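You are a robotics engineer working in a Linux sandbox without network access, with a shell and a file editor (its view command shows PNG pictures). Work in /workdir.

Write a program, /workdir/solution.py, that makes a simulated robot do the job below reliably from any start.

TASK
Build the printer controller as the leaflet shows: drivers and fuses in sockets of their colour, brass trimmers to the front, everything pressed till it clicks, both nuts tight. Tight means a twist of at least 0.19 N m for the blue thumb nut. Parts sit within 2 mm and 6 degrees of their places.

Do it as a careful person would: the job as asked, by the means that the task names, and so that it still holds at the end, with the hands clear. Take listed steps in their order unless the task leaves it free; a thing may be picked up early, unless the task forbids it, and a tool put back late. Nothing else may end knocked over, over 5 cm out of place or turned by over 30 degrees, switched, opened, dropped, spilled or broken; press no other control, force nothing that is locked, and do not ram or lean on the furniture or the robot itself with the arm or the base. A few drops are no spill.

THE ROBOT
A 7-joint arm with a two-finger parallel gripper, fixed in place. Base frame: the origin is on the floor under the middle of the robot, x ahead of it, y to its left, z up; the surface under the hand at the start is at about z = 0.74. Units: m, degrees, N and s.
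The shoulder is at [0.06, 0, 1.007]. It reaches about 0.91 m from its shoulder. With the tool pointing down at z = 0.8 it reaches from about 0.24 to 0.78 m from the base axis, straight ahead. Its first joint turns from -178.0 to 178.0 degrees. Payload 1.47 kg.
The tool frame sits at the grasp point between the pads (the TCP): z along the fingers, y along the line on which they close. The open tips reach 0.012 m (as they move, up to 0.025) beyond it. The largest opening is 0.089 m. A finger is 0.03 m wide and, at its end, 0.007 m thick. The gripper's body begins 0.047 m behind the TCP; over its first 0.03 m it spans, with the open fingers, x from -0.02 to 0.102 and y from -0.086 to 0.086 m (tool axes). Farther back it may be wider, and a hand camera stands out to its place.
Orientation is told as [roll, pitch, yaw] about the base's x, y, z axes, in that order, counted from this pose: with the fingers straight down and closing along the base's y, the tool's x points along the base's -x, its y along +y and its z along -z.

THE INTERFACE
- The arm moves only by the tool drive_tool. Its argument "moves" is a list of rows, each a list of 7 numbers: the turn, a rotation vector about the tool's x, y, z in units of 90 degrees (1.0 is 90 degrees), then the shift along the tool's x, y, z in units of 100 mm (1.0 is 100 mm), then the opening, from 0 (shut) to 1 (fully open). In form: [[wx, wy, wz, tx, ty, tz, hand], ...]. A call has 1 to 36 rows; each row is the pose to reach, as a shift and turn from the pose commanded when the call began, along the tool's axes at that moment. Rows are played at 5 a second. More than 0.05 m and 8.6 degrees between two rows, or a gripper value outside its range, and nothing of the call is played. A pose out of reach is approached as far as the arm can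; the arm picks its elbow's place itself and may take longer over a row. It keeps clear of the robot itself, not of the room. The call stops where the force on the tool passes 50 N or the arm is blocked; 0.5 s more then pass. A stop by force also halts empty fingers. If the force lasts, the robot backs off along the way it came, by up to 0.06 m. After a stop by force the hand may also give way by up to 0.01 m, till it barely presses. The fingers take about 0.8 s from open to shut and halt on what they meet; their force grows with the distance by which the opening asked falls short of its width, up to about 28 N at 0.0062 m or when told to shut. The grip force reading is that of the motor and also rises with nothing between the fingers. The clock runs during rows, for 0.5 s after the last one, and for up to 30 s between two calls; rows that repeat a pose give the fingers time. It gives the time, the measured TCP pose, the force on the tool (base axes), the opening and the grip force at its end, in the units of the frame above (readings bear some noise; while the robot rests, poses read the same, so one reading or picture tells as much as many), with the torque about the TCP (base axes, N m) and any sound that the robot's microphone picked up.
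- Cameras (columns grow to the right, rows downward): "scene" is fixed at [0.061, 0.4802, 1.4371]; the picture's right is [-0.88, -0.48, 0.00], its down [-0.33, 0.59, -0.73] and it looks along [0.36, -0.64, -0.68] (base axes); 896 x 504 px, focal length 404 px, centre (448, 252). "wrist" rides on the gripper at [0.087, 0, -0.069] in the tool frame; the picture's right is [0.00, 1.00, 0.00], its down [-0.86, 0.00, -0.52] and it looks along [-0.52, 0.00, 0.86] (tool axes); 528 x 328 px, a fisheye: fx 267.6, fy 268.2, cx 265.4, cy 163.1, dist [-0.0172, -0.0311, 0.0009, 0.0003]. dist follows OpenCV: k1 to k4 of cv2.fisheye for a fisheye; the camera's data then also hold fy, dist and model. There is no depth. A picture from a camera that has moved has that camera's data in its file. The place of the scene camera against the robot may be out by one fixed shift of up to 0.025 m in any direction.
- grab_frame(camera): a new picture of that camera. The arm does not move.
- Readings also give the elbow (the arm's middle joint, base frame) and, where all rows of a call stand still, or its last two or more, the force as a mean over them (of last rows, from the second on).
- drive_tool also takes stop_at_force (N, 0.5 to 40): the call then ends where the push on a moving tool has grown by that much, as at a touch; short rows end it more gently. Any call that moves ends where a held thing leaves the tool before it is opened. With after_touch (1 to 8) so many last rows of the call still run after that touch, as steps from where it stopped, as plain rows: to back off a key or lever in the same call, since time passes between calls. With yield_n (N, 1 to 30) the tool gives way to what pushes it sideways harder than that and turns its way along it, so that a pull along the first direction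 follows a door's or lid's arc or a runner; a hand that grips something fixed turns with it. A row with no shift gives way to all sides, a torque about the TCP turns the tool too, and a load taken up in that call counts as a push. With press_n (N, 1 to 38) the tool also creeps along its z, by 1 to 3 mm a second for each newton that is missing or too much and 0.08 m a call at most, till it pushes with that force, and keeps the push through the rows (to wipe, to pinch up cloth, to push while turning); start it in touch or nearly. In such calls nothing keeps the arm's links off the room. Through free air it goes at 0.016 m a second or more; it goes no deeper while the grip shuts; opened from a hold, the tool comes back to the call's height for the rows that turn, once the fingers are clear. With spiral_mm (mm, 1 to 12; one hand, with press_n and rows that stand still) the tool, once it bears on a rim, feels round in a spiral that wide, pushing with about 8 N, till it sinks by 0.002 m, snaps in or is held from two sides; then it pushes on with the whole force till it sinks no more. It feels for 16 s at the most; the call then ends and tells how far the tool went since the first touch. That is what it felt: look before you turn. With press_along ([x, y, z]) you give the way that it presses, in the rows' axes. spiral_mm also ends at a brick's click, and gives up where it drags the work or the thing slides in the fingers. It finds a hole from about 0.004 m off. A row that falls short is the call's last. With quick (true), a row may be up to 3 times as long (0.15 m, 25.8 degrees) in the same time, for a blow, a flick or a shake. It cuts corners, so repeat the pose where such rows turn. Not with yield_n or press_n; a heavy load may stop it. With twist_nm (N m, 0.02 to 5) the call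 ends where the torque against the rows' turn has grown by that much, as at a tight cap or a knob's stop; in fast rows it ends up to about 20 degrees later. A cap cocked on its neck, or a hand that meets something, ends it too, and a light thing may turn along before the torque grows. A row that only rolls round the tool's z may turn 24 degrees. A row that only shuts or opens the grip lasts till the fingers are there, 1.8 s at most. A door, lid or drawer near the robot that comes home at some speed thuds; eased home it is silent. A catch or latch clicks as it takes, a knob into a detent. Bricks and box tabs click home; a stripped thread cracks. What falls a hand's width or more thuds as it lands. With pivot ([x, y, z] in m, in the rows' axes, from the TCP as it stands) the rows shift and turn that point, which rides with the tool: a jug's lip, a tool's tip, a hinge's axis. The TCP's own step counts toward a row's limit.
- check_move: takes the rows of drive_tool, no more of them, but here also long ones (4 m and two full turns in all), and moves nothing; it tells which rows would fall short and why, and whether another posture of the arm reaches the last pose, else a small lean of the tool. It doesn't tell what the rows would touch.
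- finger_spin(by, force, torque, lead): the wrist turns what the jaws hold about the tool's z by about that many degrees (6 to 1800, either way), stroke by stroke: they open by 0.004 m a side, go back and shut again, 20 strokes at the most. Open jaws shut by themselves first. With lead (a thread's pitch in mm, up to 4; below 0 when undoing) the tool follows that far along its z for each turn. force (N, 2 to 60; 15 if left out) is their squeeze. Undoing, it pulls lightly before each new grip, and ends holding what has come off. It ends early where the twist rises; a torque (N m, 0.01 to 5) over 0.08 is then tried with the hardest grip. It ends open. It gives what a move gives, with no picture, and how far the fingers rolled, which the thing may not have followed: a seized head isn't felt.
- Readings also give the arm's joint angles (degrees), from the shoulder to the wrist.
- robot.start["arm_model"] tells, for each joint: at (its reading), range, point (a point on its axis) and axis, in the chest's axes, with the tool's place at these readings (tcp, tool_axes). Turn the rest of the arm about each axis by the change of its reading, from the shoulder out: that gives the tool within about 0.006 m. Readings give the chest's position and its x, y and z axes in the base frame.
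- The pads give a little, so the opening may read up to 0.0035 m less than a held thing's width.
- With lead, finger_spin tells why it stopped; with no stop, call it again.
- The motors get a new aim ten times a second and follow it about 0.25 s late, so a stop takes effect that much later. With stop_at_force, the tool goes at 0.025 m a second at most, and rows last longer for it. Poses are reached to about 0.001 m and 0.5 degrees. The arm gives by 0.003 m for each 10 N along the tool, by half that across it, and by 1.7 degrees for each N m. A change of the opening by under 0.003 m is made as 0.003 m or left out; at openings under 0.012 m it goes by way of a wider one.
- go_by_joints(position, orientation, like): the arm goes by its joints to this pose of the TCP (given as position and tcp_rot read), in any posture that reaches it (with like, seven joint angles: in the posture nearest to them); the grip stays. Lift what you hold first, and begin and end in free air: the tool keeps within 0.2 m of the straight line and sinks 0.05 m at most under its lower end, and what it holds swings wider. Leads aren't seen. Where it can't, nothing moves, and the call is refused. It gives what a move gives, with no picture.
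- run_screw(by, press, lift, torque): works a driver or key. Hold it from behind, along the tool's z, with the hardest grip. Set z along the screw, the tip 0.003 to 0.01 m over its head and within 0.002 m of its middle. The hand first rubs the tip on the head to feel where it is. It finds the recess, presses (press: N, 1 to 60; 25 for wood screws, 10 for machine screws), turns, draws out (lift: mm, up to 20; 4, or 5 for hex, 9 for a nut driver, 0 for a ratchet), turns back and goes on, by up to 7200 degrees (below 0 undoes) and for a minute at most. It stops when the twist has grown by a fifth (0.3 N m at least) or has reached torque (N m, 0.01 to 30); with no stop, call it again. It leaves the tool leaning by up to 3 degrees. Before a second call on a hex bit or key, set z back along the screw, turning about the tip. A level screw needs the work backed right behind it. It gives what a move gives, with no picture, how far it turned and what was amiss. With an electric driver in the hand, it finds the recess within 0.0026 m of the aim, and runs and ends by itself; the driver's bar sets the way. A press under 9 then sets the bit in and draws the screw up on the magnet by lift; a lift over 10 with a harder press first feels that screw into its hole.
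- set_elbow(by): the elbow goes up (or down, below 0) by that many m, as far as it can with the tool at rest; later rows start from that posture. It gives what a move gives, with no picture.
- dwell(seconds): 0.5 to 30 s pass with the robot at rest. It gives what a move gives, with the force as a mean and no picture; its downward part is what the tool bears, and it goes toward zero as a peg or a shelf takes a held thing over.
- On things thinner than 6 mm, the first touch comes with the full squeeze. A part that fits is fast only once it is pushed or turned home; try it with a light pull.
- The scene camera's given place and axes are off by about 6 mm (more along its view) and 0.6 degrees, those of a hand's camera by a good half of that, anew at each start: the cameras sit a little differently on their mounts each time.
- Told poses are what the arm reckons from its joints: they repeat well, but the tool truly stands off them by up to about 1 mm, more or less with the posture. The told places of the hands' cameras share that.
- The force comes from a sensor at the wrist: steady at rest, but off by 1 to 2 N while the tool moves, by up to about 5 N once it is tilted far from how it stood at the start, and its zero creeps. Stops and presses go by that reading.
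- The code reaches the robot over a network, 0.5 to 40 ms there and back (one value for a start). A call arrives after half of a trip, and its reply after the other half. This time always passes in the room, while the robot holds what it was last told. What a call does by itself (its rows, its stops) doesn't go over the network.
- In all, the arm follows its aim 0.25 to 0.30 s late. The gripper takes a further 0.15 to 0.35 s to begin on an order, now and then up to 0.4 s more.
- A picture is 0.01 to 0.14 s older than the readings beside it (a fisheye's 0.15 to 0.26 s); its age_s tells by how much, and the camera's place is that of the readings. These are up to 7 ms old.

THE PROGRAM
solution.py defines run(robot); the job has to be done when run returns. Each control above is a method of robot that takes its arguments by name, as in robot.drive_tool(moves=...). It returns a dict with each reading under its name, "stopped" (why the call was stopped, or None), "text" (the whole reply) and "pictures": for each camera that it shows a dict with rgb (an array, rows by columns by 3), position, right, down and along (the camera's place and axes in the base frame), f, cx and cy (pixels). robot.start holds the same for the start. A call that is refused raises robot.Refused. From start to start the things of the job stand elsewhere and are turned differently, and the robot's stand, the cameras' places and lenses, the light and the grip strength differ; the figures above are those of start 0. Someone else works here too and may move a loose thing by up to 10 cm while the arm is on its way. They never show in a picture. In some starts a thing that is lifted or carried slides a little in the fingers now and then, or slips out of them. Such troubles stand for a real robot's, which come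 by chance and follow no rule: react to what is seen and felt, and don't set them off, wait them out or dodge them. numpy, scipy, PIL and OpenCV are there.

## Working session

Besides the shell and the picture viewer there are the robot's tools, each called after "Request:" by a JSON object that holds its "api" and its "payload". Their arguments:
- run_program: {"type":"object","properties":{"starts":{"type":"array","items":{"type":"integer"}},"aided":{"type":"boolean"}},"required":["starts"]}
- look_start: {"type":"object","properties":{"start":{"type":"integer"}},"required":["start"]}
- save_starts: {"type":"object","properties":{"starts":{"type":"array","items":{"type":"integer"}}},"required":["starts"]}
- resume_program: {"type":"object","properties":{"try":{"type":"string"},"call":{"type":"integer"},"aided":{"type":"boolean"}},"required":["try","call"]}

Start 0 reads:
clock: 0.0
position: [0.3901, 0.0297, 1.1058]
tcp_rot: [0.0, 0.0, 0.0]
ft_force: [0.0, 0.0, 0.0]
torque: [0.0, 0.0, 0.0]
finger_gap: 0.0888
grasp_force: 0.1
joint angles: [75.0, -46.4, -42.8, 118.2, -29.8, 98.3, -142.2]
elbow: [0.0471, -0.1889, 1.2369]
chest position: [0.0001, 0.0, 1.0072]
chest axes: [[1.0, 0.0004, 0.0], [-0.0004, 1.0, 0.0], [0.0, 0.0, 1.0]]
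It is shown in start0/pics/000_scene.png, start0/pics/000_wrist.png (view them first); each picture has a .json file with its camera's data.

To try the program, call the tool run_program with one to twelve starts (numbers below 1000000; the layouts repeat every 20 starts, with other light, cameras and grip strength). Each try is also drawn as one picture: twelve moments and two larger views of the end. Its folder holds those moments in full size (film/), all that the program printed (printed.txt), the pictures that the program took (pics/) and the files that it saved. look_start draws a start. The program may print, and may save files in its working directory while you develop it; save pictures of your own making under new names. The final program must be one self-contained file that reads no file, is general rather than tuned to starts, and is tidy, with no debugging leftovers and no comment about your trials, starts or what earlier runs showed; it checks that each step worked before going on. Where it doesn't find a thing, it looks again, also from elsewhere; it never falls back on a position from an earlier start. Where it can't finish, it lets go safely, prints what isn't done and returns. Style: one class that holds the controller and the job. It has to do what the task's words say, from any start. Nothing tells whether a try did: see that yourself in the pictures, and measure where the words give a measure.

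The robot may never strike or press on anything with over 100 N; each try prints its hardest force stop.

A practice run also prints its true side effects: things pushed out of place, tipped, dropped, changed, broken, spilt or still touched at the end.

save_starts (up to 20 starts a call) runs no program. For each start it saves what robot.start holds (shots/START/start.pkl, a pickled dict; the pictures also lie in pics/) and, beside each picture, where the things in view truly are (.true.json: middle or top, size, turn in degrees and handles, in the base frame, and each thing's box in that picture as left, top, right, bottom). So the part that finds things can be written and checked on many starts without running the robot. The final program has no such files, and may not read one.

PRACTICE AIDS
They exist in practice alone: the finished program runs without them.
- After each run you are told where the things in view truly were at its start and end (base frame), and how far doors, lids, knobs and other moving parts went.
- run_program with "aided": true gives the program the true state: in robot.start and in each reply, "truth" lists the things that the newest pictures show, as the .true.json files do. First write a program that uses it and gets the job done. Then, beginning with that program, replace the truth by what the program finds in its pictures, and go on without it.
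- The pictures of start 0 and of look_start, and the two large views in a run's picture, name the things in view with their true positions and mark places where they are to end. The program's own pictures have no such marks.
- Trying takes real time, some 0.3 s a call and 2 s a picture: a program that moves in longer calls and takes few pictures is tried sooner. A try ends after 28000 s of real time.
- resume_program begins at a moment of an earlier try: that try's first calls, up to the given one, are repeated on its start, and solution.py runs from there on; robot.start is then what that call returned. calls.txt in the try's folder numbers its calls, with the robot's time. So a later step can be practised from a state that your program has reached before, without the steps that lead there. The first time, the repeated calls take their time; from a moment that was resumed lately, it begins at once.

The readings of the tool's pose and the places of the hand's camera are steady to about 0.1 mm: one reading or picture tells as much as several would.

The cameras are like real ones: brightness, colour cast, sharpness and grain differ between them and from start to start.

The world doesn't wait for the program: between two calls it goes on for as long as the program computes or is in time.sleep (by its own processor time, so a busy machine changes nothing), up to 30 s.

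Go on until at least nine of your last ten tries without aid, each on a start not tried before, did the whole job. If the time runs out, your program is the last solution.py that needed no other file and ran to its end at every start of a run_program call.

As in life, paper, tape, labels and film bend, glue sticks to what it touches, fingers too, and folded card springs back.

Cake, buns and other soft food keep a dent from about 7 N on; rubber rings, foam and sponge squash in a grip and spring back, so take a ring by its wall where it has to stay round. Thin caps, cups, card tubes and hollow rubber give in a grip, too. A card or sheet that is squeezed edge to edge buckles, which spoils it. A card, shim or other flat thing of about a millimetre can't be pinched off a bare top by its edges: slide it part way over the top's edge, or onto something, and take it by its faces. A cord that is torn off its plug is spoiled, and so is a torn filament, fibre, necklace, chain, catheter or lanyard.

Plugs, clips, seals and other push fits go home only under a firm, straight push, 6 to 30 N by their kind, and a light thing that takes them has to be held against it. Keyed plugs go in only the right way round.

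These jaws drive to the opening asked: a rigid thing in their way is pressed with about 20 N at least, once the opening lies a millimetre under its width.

```bash
cd /workdir; ls -laR . | head -50; cat start0/pics/*.json; nproc; free -g; python3 -c "import cv2, scipy, numpy; print(cv2.__version__, scipy.__version__, numpy.__version__)"; pip list 2>/dev/null
```

```text
.:
total 16
drwxr-xr-x  4 agent agent 4096 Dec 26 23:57 .
drwxr-xr-x 22 root  root  4096 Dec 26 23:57 ..
drwxr-xr-x  2 agent agent 4096 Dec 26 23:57 pics
drwxr-xr-x  3 agent agent 4096 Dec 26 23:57 start0

./pics:
total 8
drwxr-xr-x 2 agent agent 4096 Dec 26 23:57 .
drwxr-xr-x 4 agent agent 4096 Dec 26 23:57 ..

./start0:
total 12
drwxr-xr-x 3 agent agent 4096 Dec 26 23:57 .
drwxr-xr-x 4 agent agent 4096 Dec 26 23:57 ..
drwxr-xr-x 2 agent agent 4096 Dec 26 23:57 pics

./start0/pics:
total 1028
drwxr-xr-x 2 agent agent   4096 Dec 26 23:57 .
drwxr-xr-x 3 agent agent   4096 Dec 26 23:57 ..
-rw-r--r-- 1 agent agent    195 Jan  1  1970 000_scene.json
-rw-r--r-- 1 agent agent 752493 Jan  1  1970 000_scene.png
-rw-r--r-- 1 agent agent    273 Jan  1  1970 000_wrist.json
-rw-r--r-- 1 agent agent 281699 Jan  1  1970 000_wrist.png
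{"position": [0.061, 0.4802, 1.4371], "right": [-0.875, -0.4842, 0.0], "down": [-0.3289, 0.5943, -0.734], "along": [0.3554, -0.6422, -0.6792], "f": 403.6, "cx": 448.0, "cy": 252.0, "age_s": 0.06}{"position": [0.3044, 0.0299, 1.1755], "right": [0.0009, 1.0, 0.0002], "down": [0.8559, -0.0009, 0.5173], "along": [0.5173, -0.0003, -0.8559], "f": 267.6, "cx": 265.4, "cy": 163.1, "fy": 268.2, "dist": [-0.0172, -0.0311, 0.0009, 0.0003], "model": "fisheye", "age_s": 0.189}2
               total        used        free      shared  buff/cache   available
Mem:               3           0           3           0           0           3
Swap:              0           0           0
4.12.0 1.16.1 2.3.5
```

View /workdir/start0/pics/000_scene.png

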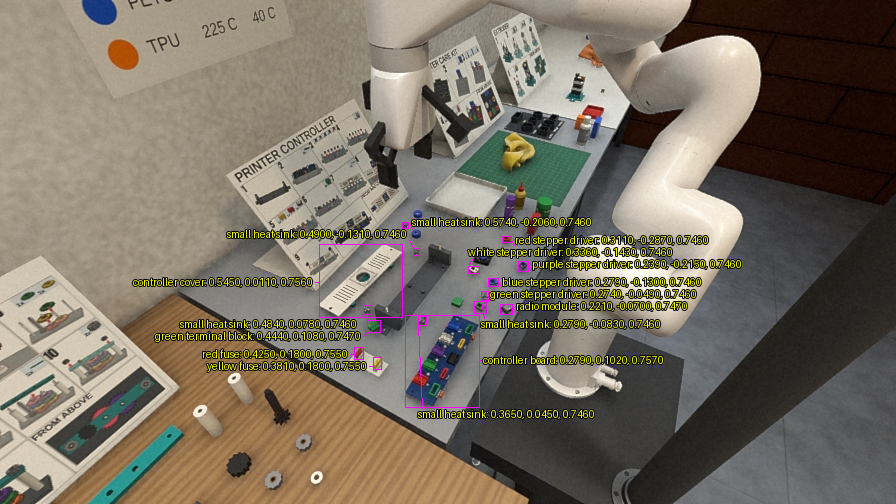

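View /workdir/start0/pics/000_wrist.png

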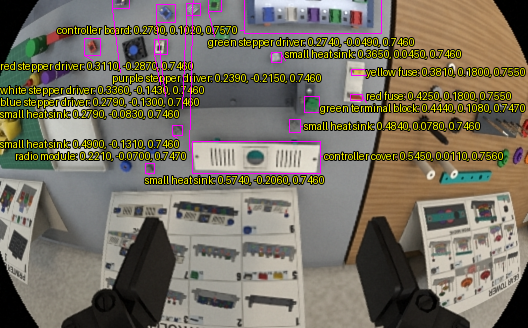

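Request:
{"api": "save_starts", "payload": {"starts": [0,1,2,3,4,5,6,7,8,9,10,11,12,13,14,15,16,17,18,19]}}

```text
shots/0: start.pkl, pics/000_scene.true.json, pics/000_wrist.true.json
shots/1: start.pkl, pics/000_scene.true.json, pics/000_wrist.true.json
shots/2: start.pkl, pics/000_scene.true.json, pics/000_wrist.true.json
shots/3: start.pkl, pics/000_scene.true.json, pics/000_wrist.true.json
shots/4: start.pkl, pics/000_scene.true.json, pics/000_wrist.true.json
shots/5: start.pkl, pics/000_scene.true.json, pics/000_wrist.true.json
shots/6: start.pkl, pics/000_scene.true.json, pics/000_wrist.true.json
shots/7: start.pkl, pics/000_scene.true.json, pics/000_wrist.true.json
shots/8: start.pkl, pics/000_scene.true.json, pics/000_wrist.true.json
shots/9: start.pkl, pics/000_scene.true.json, pics/000_wrist.true.json
shots/10: start.pkl, pics/000_scene.true.json, pics/000_wrist.true.json
shots/11: start.pkl, pics/000_scene.true.json, pics/000_wrist.true.json
shots/12: start.pkl, pics/000_scene.true.json, pics/000_wrist.true.json
shots/13: start.pkl, pics/000_scene.true.json, pics/000_wrist.true.json
shots/14: start.pkl, pics/000_scene.true.json, pics/000_wrist.true.json
shots/15: start.pkl, pics/000_scene.true.json, pics/000_wrist.true.json
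shots/16: start.pkl, pics/000_scene.true.json, pics/000_wrist.true.json
shots/17: start.pkl, pics/000_scene.true.json, pics/000_wrist.true.json
shots/18: start.pkl, pics/000_scene.true.json, pics/000_wrist.true.json
shots/19: start.pkl, pics/000_scene.true.json, pics/000_wrist.true.json
```

```bash
cd /workdir; ls -la shots/0 shots/0/pics; cat shots/0/pics/000_scene.true.json; echo; cat shots/0/pics/000_wrist.true.json; echo; python3 -c "
import pickle
s=pickle.load(open('shots/0/start.pkl','rb'))
for k,v in s.items():
    if k=='pictures':
        for c,p in v.items():
            print(c,{a:(b if a!='rgb' else b.shape) for a,b in p.items()})
    else: print(k,':',v)
"
```

```text
shots/0:
total 1848
drwxr-xr-x  3 agent agent    4096 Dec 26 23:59 .
drwxr-xr-x 22 agent agent    4096 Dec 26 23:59 ..
drwxr-xr-x  2 agent agent    4096 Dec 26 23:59 pics
-rw-r--r--  1 agent agent 1877088 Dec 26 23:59 start.pkl

shots/0/pics:
total 1016
drwxr-xr-x 2 agent agent   4096 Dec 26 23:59 .
drwxr-xr-x 3 agent agent   4096 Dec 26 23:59 ..
-rw-r--r-- 1 agent agent    195 Jan  1  1970 000_scene.json
-rw-r--r-- 1 agent agent 752469 Jan  1  1970 000_scene.png
-rw-r--r-- 1 agent agent   2857 Jan  1  1970 000_scene.true.json
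-rw-r--r-- 1 agent agent    273 Jan  1  1970 000_wrist.json
-rw-r--r-- 1 agent agent 258207 Jan  1  1970 000_wrist.png
-rw-r--r-- 1 agent agent   2834 Jan  1  1970 000_wrist.true.json
{"time_s": 0.0, "things": [{"name": "controller cover", "centre": [0.545, 0.011, 0.756], "size": [0.23, 0.058, 0.008], "yaw": -92.0, "tilt": 0, "foot_top_z": [0.752, 0.76], "box": [319, 244, 402, 317]}, {"name": "controller board", "centre": [0.279, 0.102, 0.757], "size": [0.2, 0.058, 0.011], "yaw": -88.0, "tilt": 0, "foot_top_z": [0.752, 0.763], "box": [405, 315, 479, 407]}, {"name": "red stepper driver", "centre": [0.311, -0.287, 0.746], "size": [0.015, 0.02, 0.012], "yaw": -70.0, "tilt": 0, "foot_top_z": [0.74, 0.752], "box": [502, 236, 511, 242]}, {"name": "green stepper driver", "centre": [0.274, -0.049, 0.746], "size": [0.015, 0.02, 0.012], "yaw": -100.0, "tilt": 0, "foot_top_z": [0.74, 0.752], "box": [474, 301, 486, 313]}, {"name": "purple stepper driver", "centre": [0.239, -0.215, 0.746], "size": [0.015, 0.02, 0.012], "yaw": 168.0, "tilt": 0, "foot_top_z": [0.74, 0.752], "box": [518, 261, 528, 271]}, {"name": "white stepper driver", "centre": [0.336, -0.143, 0.746], "size": [0.015, 0.02, 0.012], "yaw": -100.0, "tilt": 0, "foot_top_z": [0.74, 0.752], "box": [468, 266, 479, 273]}, {"name": "blue stepper driver", "centre": [0.279, -0.13, 0.746], "size": [0.015, 0.02, 0.012], "yaw": -49.0, "tilt": 0, "foot_top_z": [0.74, 0.752], "box": [488, 278, 498, 286]}, {"name": "small heat sink", "centre": [0.49, -0.131, 0.746], "size": [0.013, 0.013, 0.012], "yaw": 117.0, "tilt": 0, "foot_top_z": [0.74, 0.752], "box": [413, 248, 419, 255]}, {"name": "small heat sink", "centre": [0.574, -0.206, 0.746], "size": [0.013, 0.013, 0.012], "yaw": 21.0, "tilt": 0, "foot_top_z": [0.74, 0.752], "box": [402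, 222, 408, 228]}, {"name": "small heat sink", "centre": [0.484, 0.078, 0.746], "size": [0.013, 0.013, 0.012], "yaw": -46.0, "tilt": 0, "foot_top_z": [0.74, 0.752], "box": [363, 305, 371, 314]}, {"name": "small heat sink", "centre": [0.279, -0.083, 0.746], "size": [0.013, 0.013, 0.012], "yaw": 38.0, "tilt": 0, "foot_top_z": [0.74, 0.752], "box": [481, 291, 488, 300]}, {"name": "small heat sink", "centre": [0.365, 0.045, 0.746], "size": [0.013, 0.013, 0.012], "yaw": -71.0, "tilt": 0, "foot_top_z": [0.74, 0.752], "box": [418, 316, 426, 325]}, {"name": "radio module", "centre": [0.221, -0.07, 0.747], "size": [0.02, 0.015, 0.013], "yaw": -20.0, "tilt": 0, "foot_top_z": [0.74, 0.753], "box": [500, 304, 512, 314]}, {"name": "red fuse", "centre": [0.425, 0.18, 0.755], "size": [0.019, 0.005, 0.019], "yaw": -90.0, "tilt": 0, "foot_top_z": [0.745, 0.764], "box": [354, 347, 363, 359]}, {"name": "yellow fuse", "centre": [0.381, 0.18, 0.755], "size": [0.019, 0.005, 0.019], "yaw": -90.0, "tilt": 0, "foot_top_z": [0.745, 0.764], "box": [373, 357, 381, 369]}, {"name": "green terminal block", "centre": [0.444, 0.108, 0.747], "size": [0.021, 0.011, 0.021], "yaw": 69.0, "tilt": 95, "foot_top_z": [0.74, 0.753], "box": [367, 320, 380, 332]}]}
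{"time_s": 0.0, "things": [{"name": "controller cover", "centre": [0.545, 0.011, 0.756], "size": [0.23, 0.058, 0.008], "yaw": -92.0, "tilt": 0, "foot_top_z": [0.752, 0.76], "box": [192, 141, 320, 173]}, {"name": "controller board", "centre": [0.279, 0.102, 0.757], "size": [0.2, 0.058, 0.011], "yaw": -88.0, "tilt": 0, "foot_top_z": [0.752, 0.763], "box": [244, -15, 381, 33]}, {"name": "red stepper driver", "centre": [0.311, -0.287, 0.746], "size": [0.015, 0.02, 0.012], "yaw": -70.0, "tilt": 0, "foot_top_z": [0.74, 0.752], "box": [84, 38, 100, 55]}, {"name": "green stepper driver", "centre": [0.274, -0.049, 0.746], "size": [0.015, 0.02, 0.012], "yaw": -100.0, "tilt": 0, "foot_top_z": [0.74, 0.752], "box": [208, -4, 221, 11]}, {"name": "purple stepper driver", "centre": [0.239, -0.215, 0.746], "size": [0.015, 0.02, 0.012], "yaw": 168.0, "tilt": 0, "foot_top_z": [0.74, 0.752], "box": [112, -7, 129, 8]}, {"name": "white stepper driver", "centre": [0.336, -0.143, 0.746], "size": [0.015, 0.02, 0.012], "yaw": -100.0, "tilt": 0, "foot_top_z": [0.74, 0.752], "box": [154, 39, 167, 54]}, {"name": "blue stepper driver", "centre": [0.279, -0.13, 0.746], "size": [0.015, 0.02, 0.012], "yaw": -49.0, "tilt": 0, "foot_top_z": [0.74, 0.752], "box": [156, 4, 175, 22]}, {"name": "small heat sink", "centre": [0.49, -0.131, 0.746], "size": [0.013, 0.013, 0.012], "yaw": 117.0, "tilt": 0, "foot_top_z": [0.74, 0.752], "box": [172, 125, 182, 135]}, {"name": "small heat sink", "centre": [0.574, -0.206, 0.746], "size": [0.013, 0.013, 0.012], "yaw": 21.0, "tilt": 0, "foot_top_z": [0.74, 0.752], "box": [145, 163, 154, 173]}, {"name": "small heat sink", "centre": [0.484, 0.078, 0.746], "size": [0.013, 0.013, 0.012], "yaw": -46.0, "tilt": 0, "foot_top_z": [0.74, 0.752], "box": [289, 119, 300, 132]}, {"name":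 "small heat sink", "centre": [0.279, -0.083, 0.746], "size": [0.013, 0.013, 0.012], "yaw": 38.0, "tilt": 0, "foot_top_z": [0.74, 0.752], "box": [186, 3, 200, 15]}, {"name": "small heat sink", "centre": [0.365, 0.045, 0.746], "size": [0.013, 0.013, 0.012], "yaw": -71.0, "tilt": 0, "foot_top_z": [0.74, 0.752], "box": [271, 52, 281, 62]}, {"name": "radio module", "centre": [0.221, -0.07, 0.747], "size": [0.02, 0.015, 0.013], "yaw": -20.0, "tilt": 0, "foot_top_z": [0.74, 0.753], "box": [193, -33, 209, -17]}, {"name": "red fuse", "centre": [0.425, 0.18, 0.755], "size": [0.019, 0.005, 0.019], "yaw": -90.0, "tilt": 0, "foot_top_z": [0.745, 0.764], "box": [350, 94, 362, 100]}, {"name": "yellow fuse", "centre": [0.381, 0.18, 0.755], "size": [0.019, 0.005, 0.019], "yaw": -90.0, "tilt": 0, "foot_top_z": [0.745, 0.764], "box": [351, 69, 366, 75]}, {"name": "green terminal block", "centre": [0.444, 0.108, 0.747], "size": [0.021, 0.011, 0.021], "yaw": 69.0, "tilt": 95, "foot_top_z": [0.74, 0.753], "box": [304, 96, 319, 112]}]}
stopped : None
text : clock: 0.0
position: [0.3901, 0.0297, 1.1058]
tcp_rot: [0.0, 0.0, 0.0]
ft_force: [0.0, 0.0, 0.0]
torque: [0.0, 0.0, 0.0]
finger_gap: 0.0888
grasp_force: 0.1
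joint angles: [75.0, -46.4, -42.8, 118.2, -29.8, 98.3, -142.2]
elbow: [0.0471, -0.1889, 1.2369]
chest position: [0.0001, 0.0, 1.0072]
chest axes: [[1.0, 0.0004, 0.0], [-0.0004, 1.0, 0.0], [0.0, 0.0, 1.0]]
clock : 0.0
position : [0.3901, 0.0297, 1.1058]
tcp_rot : [0.0, 0.0, 0.0]
ft_force : [0.0, 0.0, 0.0]
torque : [0.0, 0.0, 0.0]
finger_gap : 0.0888
grasp_force : 0.1
joint angles : [75.0, -46.4, -42.8, 118.2, -29.8, 98.3, -142.2]
elbow : [0.0471, -0.1889, 1.2369]
chest position : [0.0001, 0.0, 1.0072]
chest axes : [[1.0, 0.0004, 0.0], [-0.0004, 1.0, 0.0], [0.0, 0.0, 1.0]]
scene {'position': array([0.061 , 0.4802, 1.4371]), 'right': array([-0.875 , -0.4842,  0.    ]), 'down': array([-0.3289,  0.5943, -0.734 ]), 'along': array([ 0.3554, -0.6422, -0.6792]), 'f': 403.6, 'cx': 448.0, 'cy': 252.0, 'age_s': 0.06, 'rgb': (504, 896, 3)}
wrist {'position': array([0.3044, 0.0299, 1.1755]), 'right': array([9.e-04, 1.e+00, 2.e-04]), 'down': array([ 0.8559, -0.0009,  0.5173]), 'along': array([ 5.173e-01, -3.000e-04, -8.559e-01]), 'f': 267.6, 'cx': 265.4, 'cy': 163.1, 'fy': 268.2, 'dist': array([-0.0172, -0.0311,  0.0009,  0.0003]), 'model': 'fisheye', 'age_s': 0.189, 'rgb': (328, 528, 3)}
arm_model : {'at': [75.04, -46.43, -42.76, 118.16, -29.81, 98.26, -142.18], 'range': [[-175.0, 175.0], [-116.0, 118.0], [-175.0, 175.0], [-3.0, 181.0], [-175.0, 175.0], [-95.0, 178.0], [-175.0, 175.0]], 'point': [[0.06, 0.0, 0.0], [0.06, 0.0, 0.0], [0.0052, -0.2051, 0.202], [0.0465, -0.1886, 0.2299], [0.3302, -0.0171, 0.3456], [0.3302, -0.0171, 0.3456], [0.3903, 0.0295, 0.2486]], 'axis': [[0.0, 0.0, 1.0], [-0.9661, 0.2581, 0.0], [-0.187, -0.6999, 0.6893], [-0.5885, 0.6416, 0.4919], [0.7817, 0.6069, 0.1436], [-0.6133, 0.7899, 0.0], [-0.0001, -0.0001, -1.0]], 'slides': [False, False, False, False, False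, False, False], 'tcp': [0.3903, 0.0295, 0.0988], 'tool_axes': [[-1.0, -0.0001, 0.0001], [-0.0001, 1.0, -0.0001], [-0.0001, -0.0001, -1.0]]}
```

```bash
cd /workdir; mkdir -p v; python3 -c "
import cv2
im=cv2.imread('shots/0/pics/000_scene.png')
cv2.imwrite('v/a.png',cv2.resize(im[80:440,210:600],None,fx=3.5,fy=3.5,interpolation=cv2.INTER_CUBIC))
im=cv2.imread('shots/0/pics/000_wrist.png')
cv2.imwrite('v/b.png',cv2.resize(im[::-1,::-1],None,fx=3,fy=3,interpolation=cv2.INTER_CUBIC))
"
```

```text
(no output)
```

View /workdir/v/a.png

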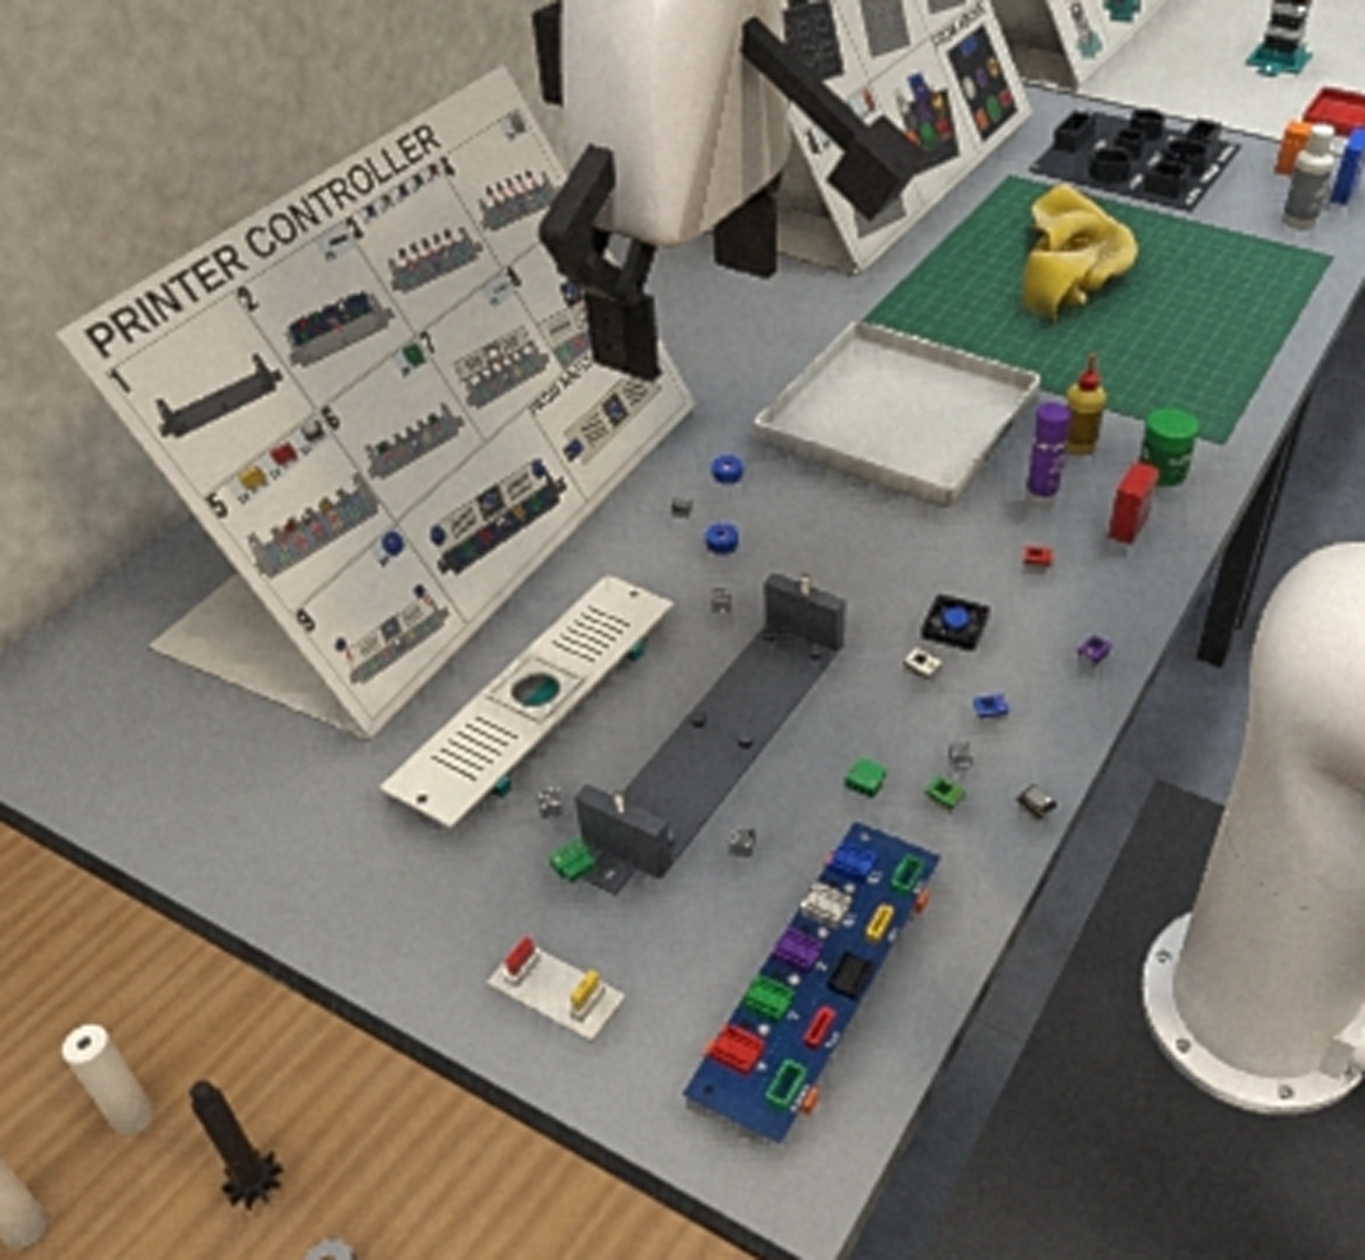

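View /workdir/v/b.png

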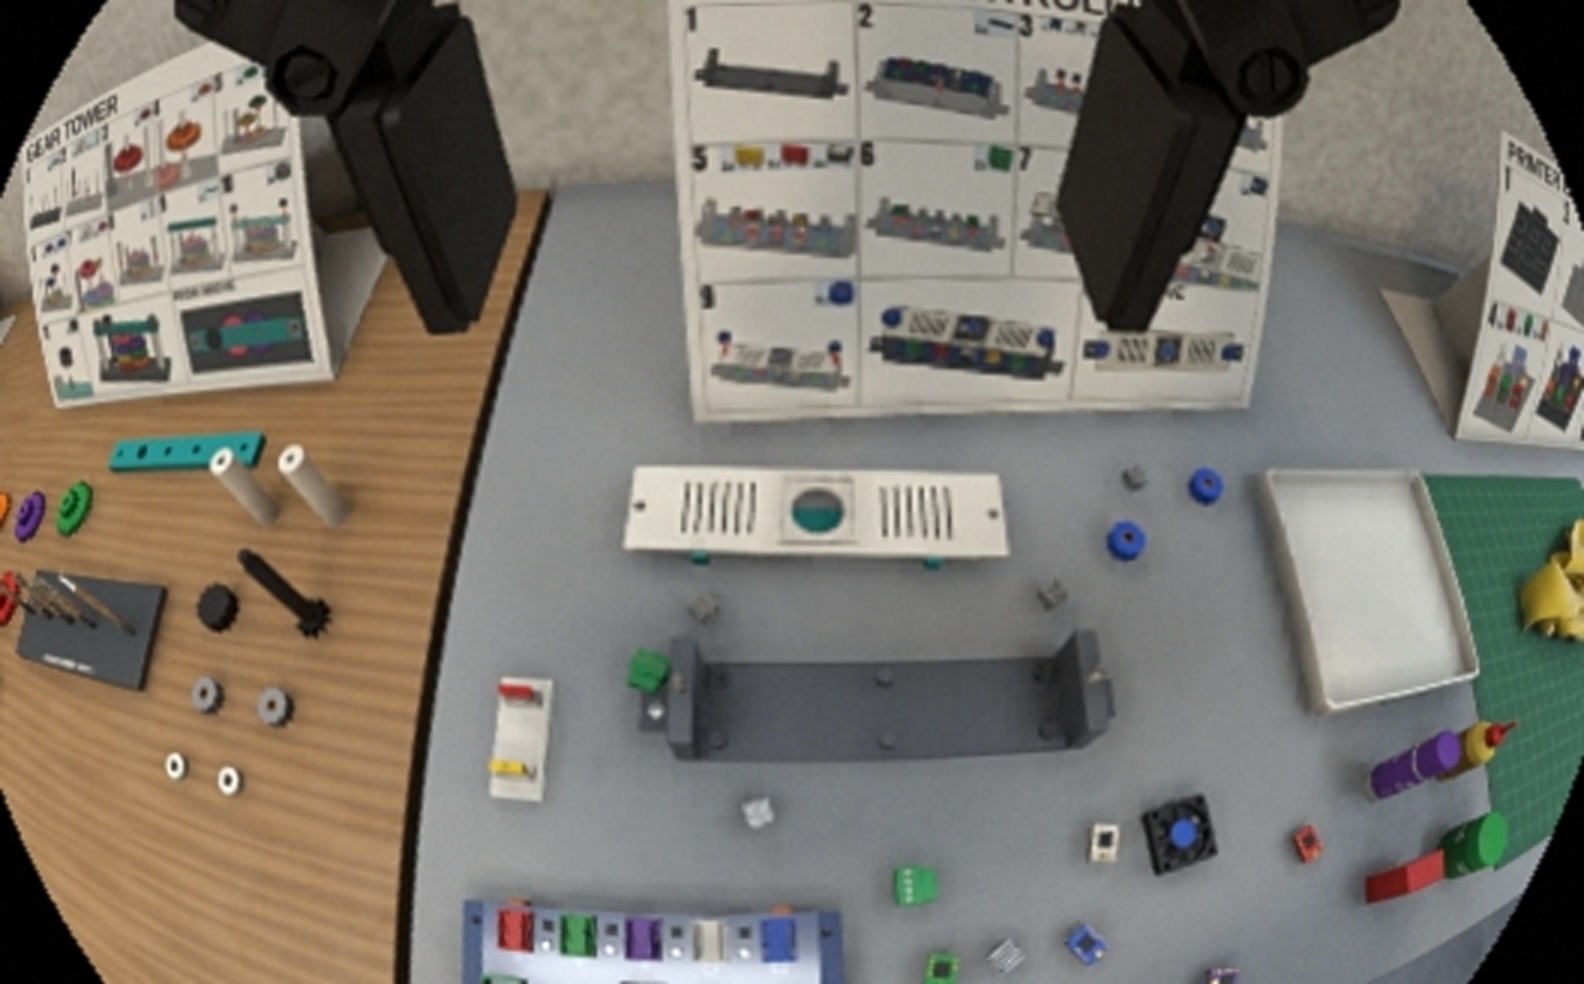

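```bash
cd /workdir; python3 -c "
import cv2,numpy as np
for g in range(0,20,10):
    ims=[cv2.imread(f'shots/{s}/pics/000_wrist.png')[::-1,::-1].copy() for s in range(g,g+10)]
    for i,im in enumerate(ims): cv2.putText(im,str(g+i),(5,25),0,0.9,(0,255,255),2)
    ims+= [np.zeros_like(ims[0])]*2
    cv2.imwrite(f'v/w{g}.png',np.vstack([np.hstack(ims[i:i+3]) for i in range(0,12,3)]))
for g in range(0,20,6):
    ims=[cv2.imread(f'shots/{s%20}/pics/000_scene.png') for s in range(g,g+6)]
    for i,im in enumerate(ims): cv2.putText(im,str(g+i),(5,25),0,0.9,(0,255,255),2)
    cv2.imwrite(f'v/s{g}.png',np.vstack([np.hstack(ims[i:i+2]) for i in range(0,6,2)]))
"
python3 - <<'E'
import json,pickle
for s in range(20):
    st=pickle.load(open(f'/workdir/shots/{s}/start.pkl','rb'))
    print(s,st['position'],st['tcp_rot'],st['chest position'],st['joint angles'],st['pictures']['scene']['position'],st['pictures']['scene']['f'],[st['pictures']['wrist'][k] for k in ('f','fy','cx','cy')],st['pictures']['wrist']['dist'])
E
```

```text
0 [0.3901, 0.0297, 1.1058] [0.0, 0.0, 0.0] [0.0001, 0.0, 1.0072] [75.0, -46.4, -42.8, 118.2, -29.8, 98.3, -142.2] [0.061  0.4802 1.4371] 403.6 [267.6, 268.2, 265.4, 163.1] [-0.0172 -0.0311  0.0009  0.0003]
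1 [0.3864, 0.0709, 1.0794] [0.0, 0.0, 0.0] [0.0, -0.0001, 1.0071] [83.4, -48.9, -44.9, 122.5, -32.3, 95.5, -133.3] [0.4081 0.4885 1.4305] 354.4 [267.6, 268.2, 265.4, 163.1] [-0.0172 -0.0311  0.0009  0.0003]
2 [0.3258, 0.1587, 1.084] [0.0, 0.0, 0.0] [-0.0, -0.0, 1.0068] [54.5, -34.7, -16.7, 127.3, -9.4, 86.3, -138.8] [ 0.0748 -0.4885  1.2837] 317.2 [267.6, 268.2, 265.4, 163.1] [-0.0172 -0.0311  0.0009  0.0003]
3 [0.3844, 0.0208, 1.0717] [0.0, 0.0, 0.0] [-0.0, -0.0001, 1.0069] [77.6, -53.5, -45.1, 124.6, -35.0, 97.5, -138.3] [0.2358 0.639  1.4339] 316.1 [267.6, 268.2, 265.4, 163.1] [-0.0172 -0.0311  0.0009  0.0003]
4 [0.1129, 0.4156, 1.0298] [0.0, 0.0, 0.0] [0.0, -0.0, 1.0071] [82.3, -11.5, 0.4, 118.8, 0.1, 72.7, -97.3] [0.2121 0.6437 1.4289] 318.6 [267.6, 268.2, 265.4, 163.1] [-0.0172 -0.0311  0.0009  0.0003]
5 [0.4107, -0.2132, 1.0305] [0.0, 0.0, 0.1] [-0.0001, 0.0, 1.0072] [-40.4, -13.3, 8.2, 120.3, 2.0, 72.9, 146.9] [0.0611 0.4772 1.4405] 321.4 [267.6, 268.2, 265.4, 163.1] [-0.0172 -0.0311  0.0009  0.0003]
6 [0.1074, 0.4725, 1.1028] [0.0, 0.0, 0.0] [0.0001, -0.0001, 1.007] [83.8, -0.3, 0.5, 95.0, 0.0, 85.3, -95.7] [0.3836 0.637  1.2753] 270.2 [267.6, 268.2, 265.4, 163.1] [-0.0172 -0.0311  0.0009  0.0003]
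7 [0.4547, 0.2805, 1.0344] [0.1, 0.0, -0.2] [-0.0001, 0.0, 1.0069] [32.0, 1.0, 3.4, 104.7, 0.0, 74.3, -144.4] [0.2184 0.6364 1.4303] 397.3 [267.6, 268.2, 265.4, 163.1] [-0.0172 -0.0311  0.0009  0.0003]
8 [0.1842, 0.3872, 1.0968] [0.0, 0.0, -0.1] [0.0, 0.0001, 1.007] [71.4, -13.7, 0.7, 110.0, 0.2, 83.7, -107.8] [0.3959 0.4958 1.4277] 342.4 [267.6, 268.2, 265.4, 163.1] [-0.0172 -0.0311  0.0009  0.0003]
9 [0.4099, 0.3417, 1.0511] [0.0, 0.0, 0.0] [-0.0002, 0.0, 1.0071] [42.7, 1.9, 1.7, 100.9, -0.1, 77.2, -135.6] [ 0.2394 -0.6336  1.2806] 348.4 [267.6, 268.2, 265.4, 163.1] [-0.0172 -0.0311  0.0009  0.0003]
10 [-0.0316, 0.4428, 1.0894] [0.0, 0.1, 0.4] [0.0001, -0.0001, 1.0072] [100.6, -5.1, 0.9, 102.5, 0.2, 82.6, -78.8] [0.2075 0.639  1.2721] 270.2 [267.6, 268.2, 265.4, 163.1] [-0.0172 -0.0311  0.0009  0.0003]
11 [0.4449, 0.1249, 1.0068] [0.0, 0.1, 0.0] [0.0, -0.0, 1.007] [80.2, -25.1, -53.5, 123.9, -20.9, 72.9, -144.1] [ 0.0429 -0.4841  1.4325] 306.9 [267.6, 268.2, 265.4, 163.1] [-0.0172 -0.0311  0.0009  0.0003]
12 [0.3773, 0.1043, 1.0773] [0.1, 0.0, 0.0] [-0.0, -0.0, 1.0071] [68.8, -37.3, -35.8, 124.3, -20.7, 87.6, -140.1] [0.0654 0.4915 1.4327] 396.5 [267.6, 268.2, 265.4, 163.1] [-0.0172 -0.0311  0.0009  0.0003]
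13 [0.2036, -0.3381, 1.0289] [0.0, 0.0, 0.0] [0.0001, -0.0002, 1.0069] [-67.6, -21.6, 0.5, 128.2, 0.2, 73.4, 112.8] [0.4183 0.6311 1.2818] 270.2 [267.6, 268.2, 265.4, 163.1] [-0.0172 -0.0311  0.0009  0.0003]
14 [0.3825, 0.1246, 1.0293] [0.1, -0.1, 0.0] [0.0, -0.0, 1.0069] [72.3, -36.0, -39.7, 130.5, -22.4, 79.4, -137.2] [ 0.0741 -0.4952  1.2793] 305.2 [267.6, 268.2, 265.4, 163.1] [-0.0172 -0.0311  0.0009  0.0003]
15 [0.1767, 0.3092, 1.0389] [-0.1, 0.0, -0.1] [-0.0001, -0.0, 1.007] [68.0, -29.1, 1.0, 132.3, 0.5, 76.8, -111.1] [0.3932 0.6377 1.4305] 414.5 [267.6, 268.2, 265.4, 163.1] [-0.0172 -0.0311  0.0009  0.0003]
16 [0.5106, 0.0571, 1.0011] [0.0, 0.0, 0.0] [0.0002, 0.0001, 1.007] [97.8, -31.7, -76.0, 114.1, -31.7, 76.6, -147.8] [0.3904 0.6302 1.2764] 357.5 [267.6, 268.2, 265.4, 163.1] [-0.0172 -0.0311  0.0009  0.0003]
17 [0.1945, 0.3113, 1.0263] [0.0, 0.0, 0.0] [-0.0, 0.0001, 1.0069] [64.6, -27.3, 1.6, 133.0, 0.8, 74.3, -114.1] [ 0.3943 -0.6222  1.4461] 355.4 [267.6, 268.2, 265.4, 163.1] [-0.0172 -0.0311  0.0009  0.0003]
18 [0.3888, -0.3509, 1.0743] [0.0, 0.0, 0.1] [-0.0, -0.0, 1.007] [-45.4, 0.4, -1.6, 98.9, 0.1, 80.7, 133.0] [0.3889 0.4804 1.437 ] 372.8 [267.6, 268.2, 265.4, 163.1] [-0.0172 -0.0311  0.0009  0.0003]
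19 [0.4551, 0.2022, 1.0616] [-0.1, 0.0, -0.1] [0.0001, 0.0, 1.0071] [35.7, -7.0, -8.0, 109.0, -1.1, 78.0, -151.9] [0.0541 0.6363 1.4306] 321.0 [267.6, 268.2, 265.4, 163.1] [-0.0172 -0.0311  0.0009  0.0003]
```

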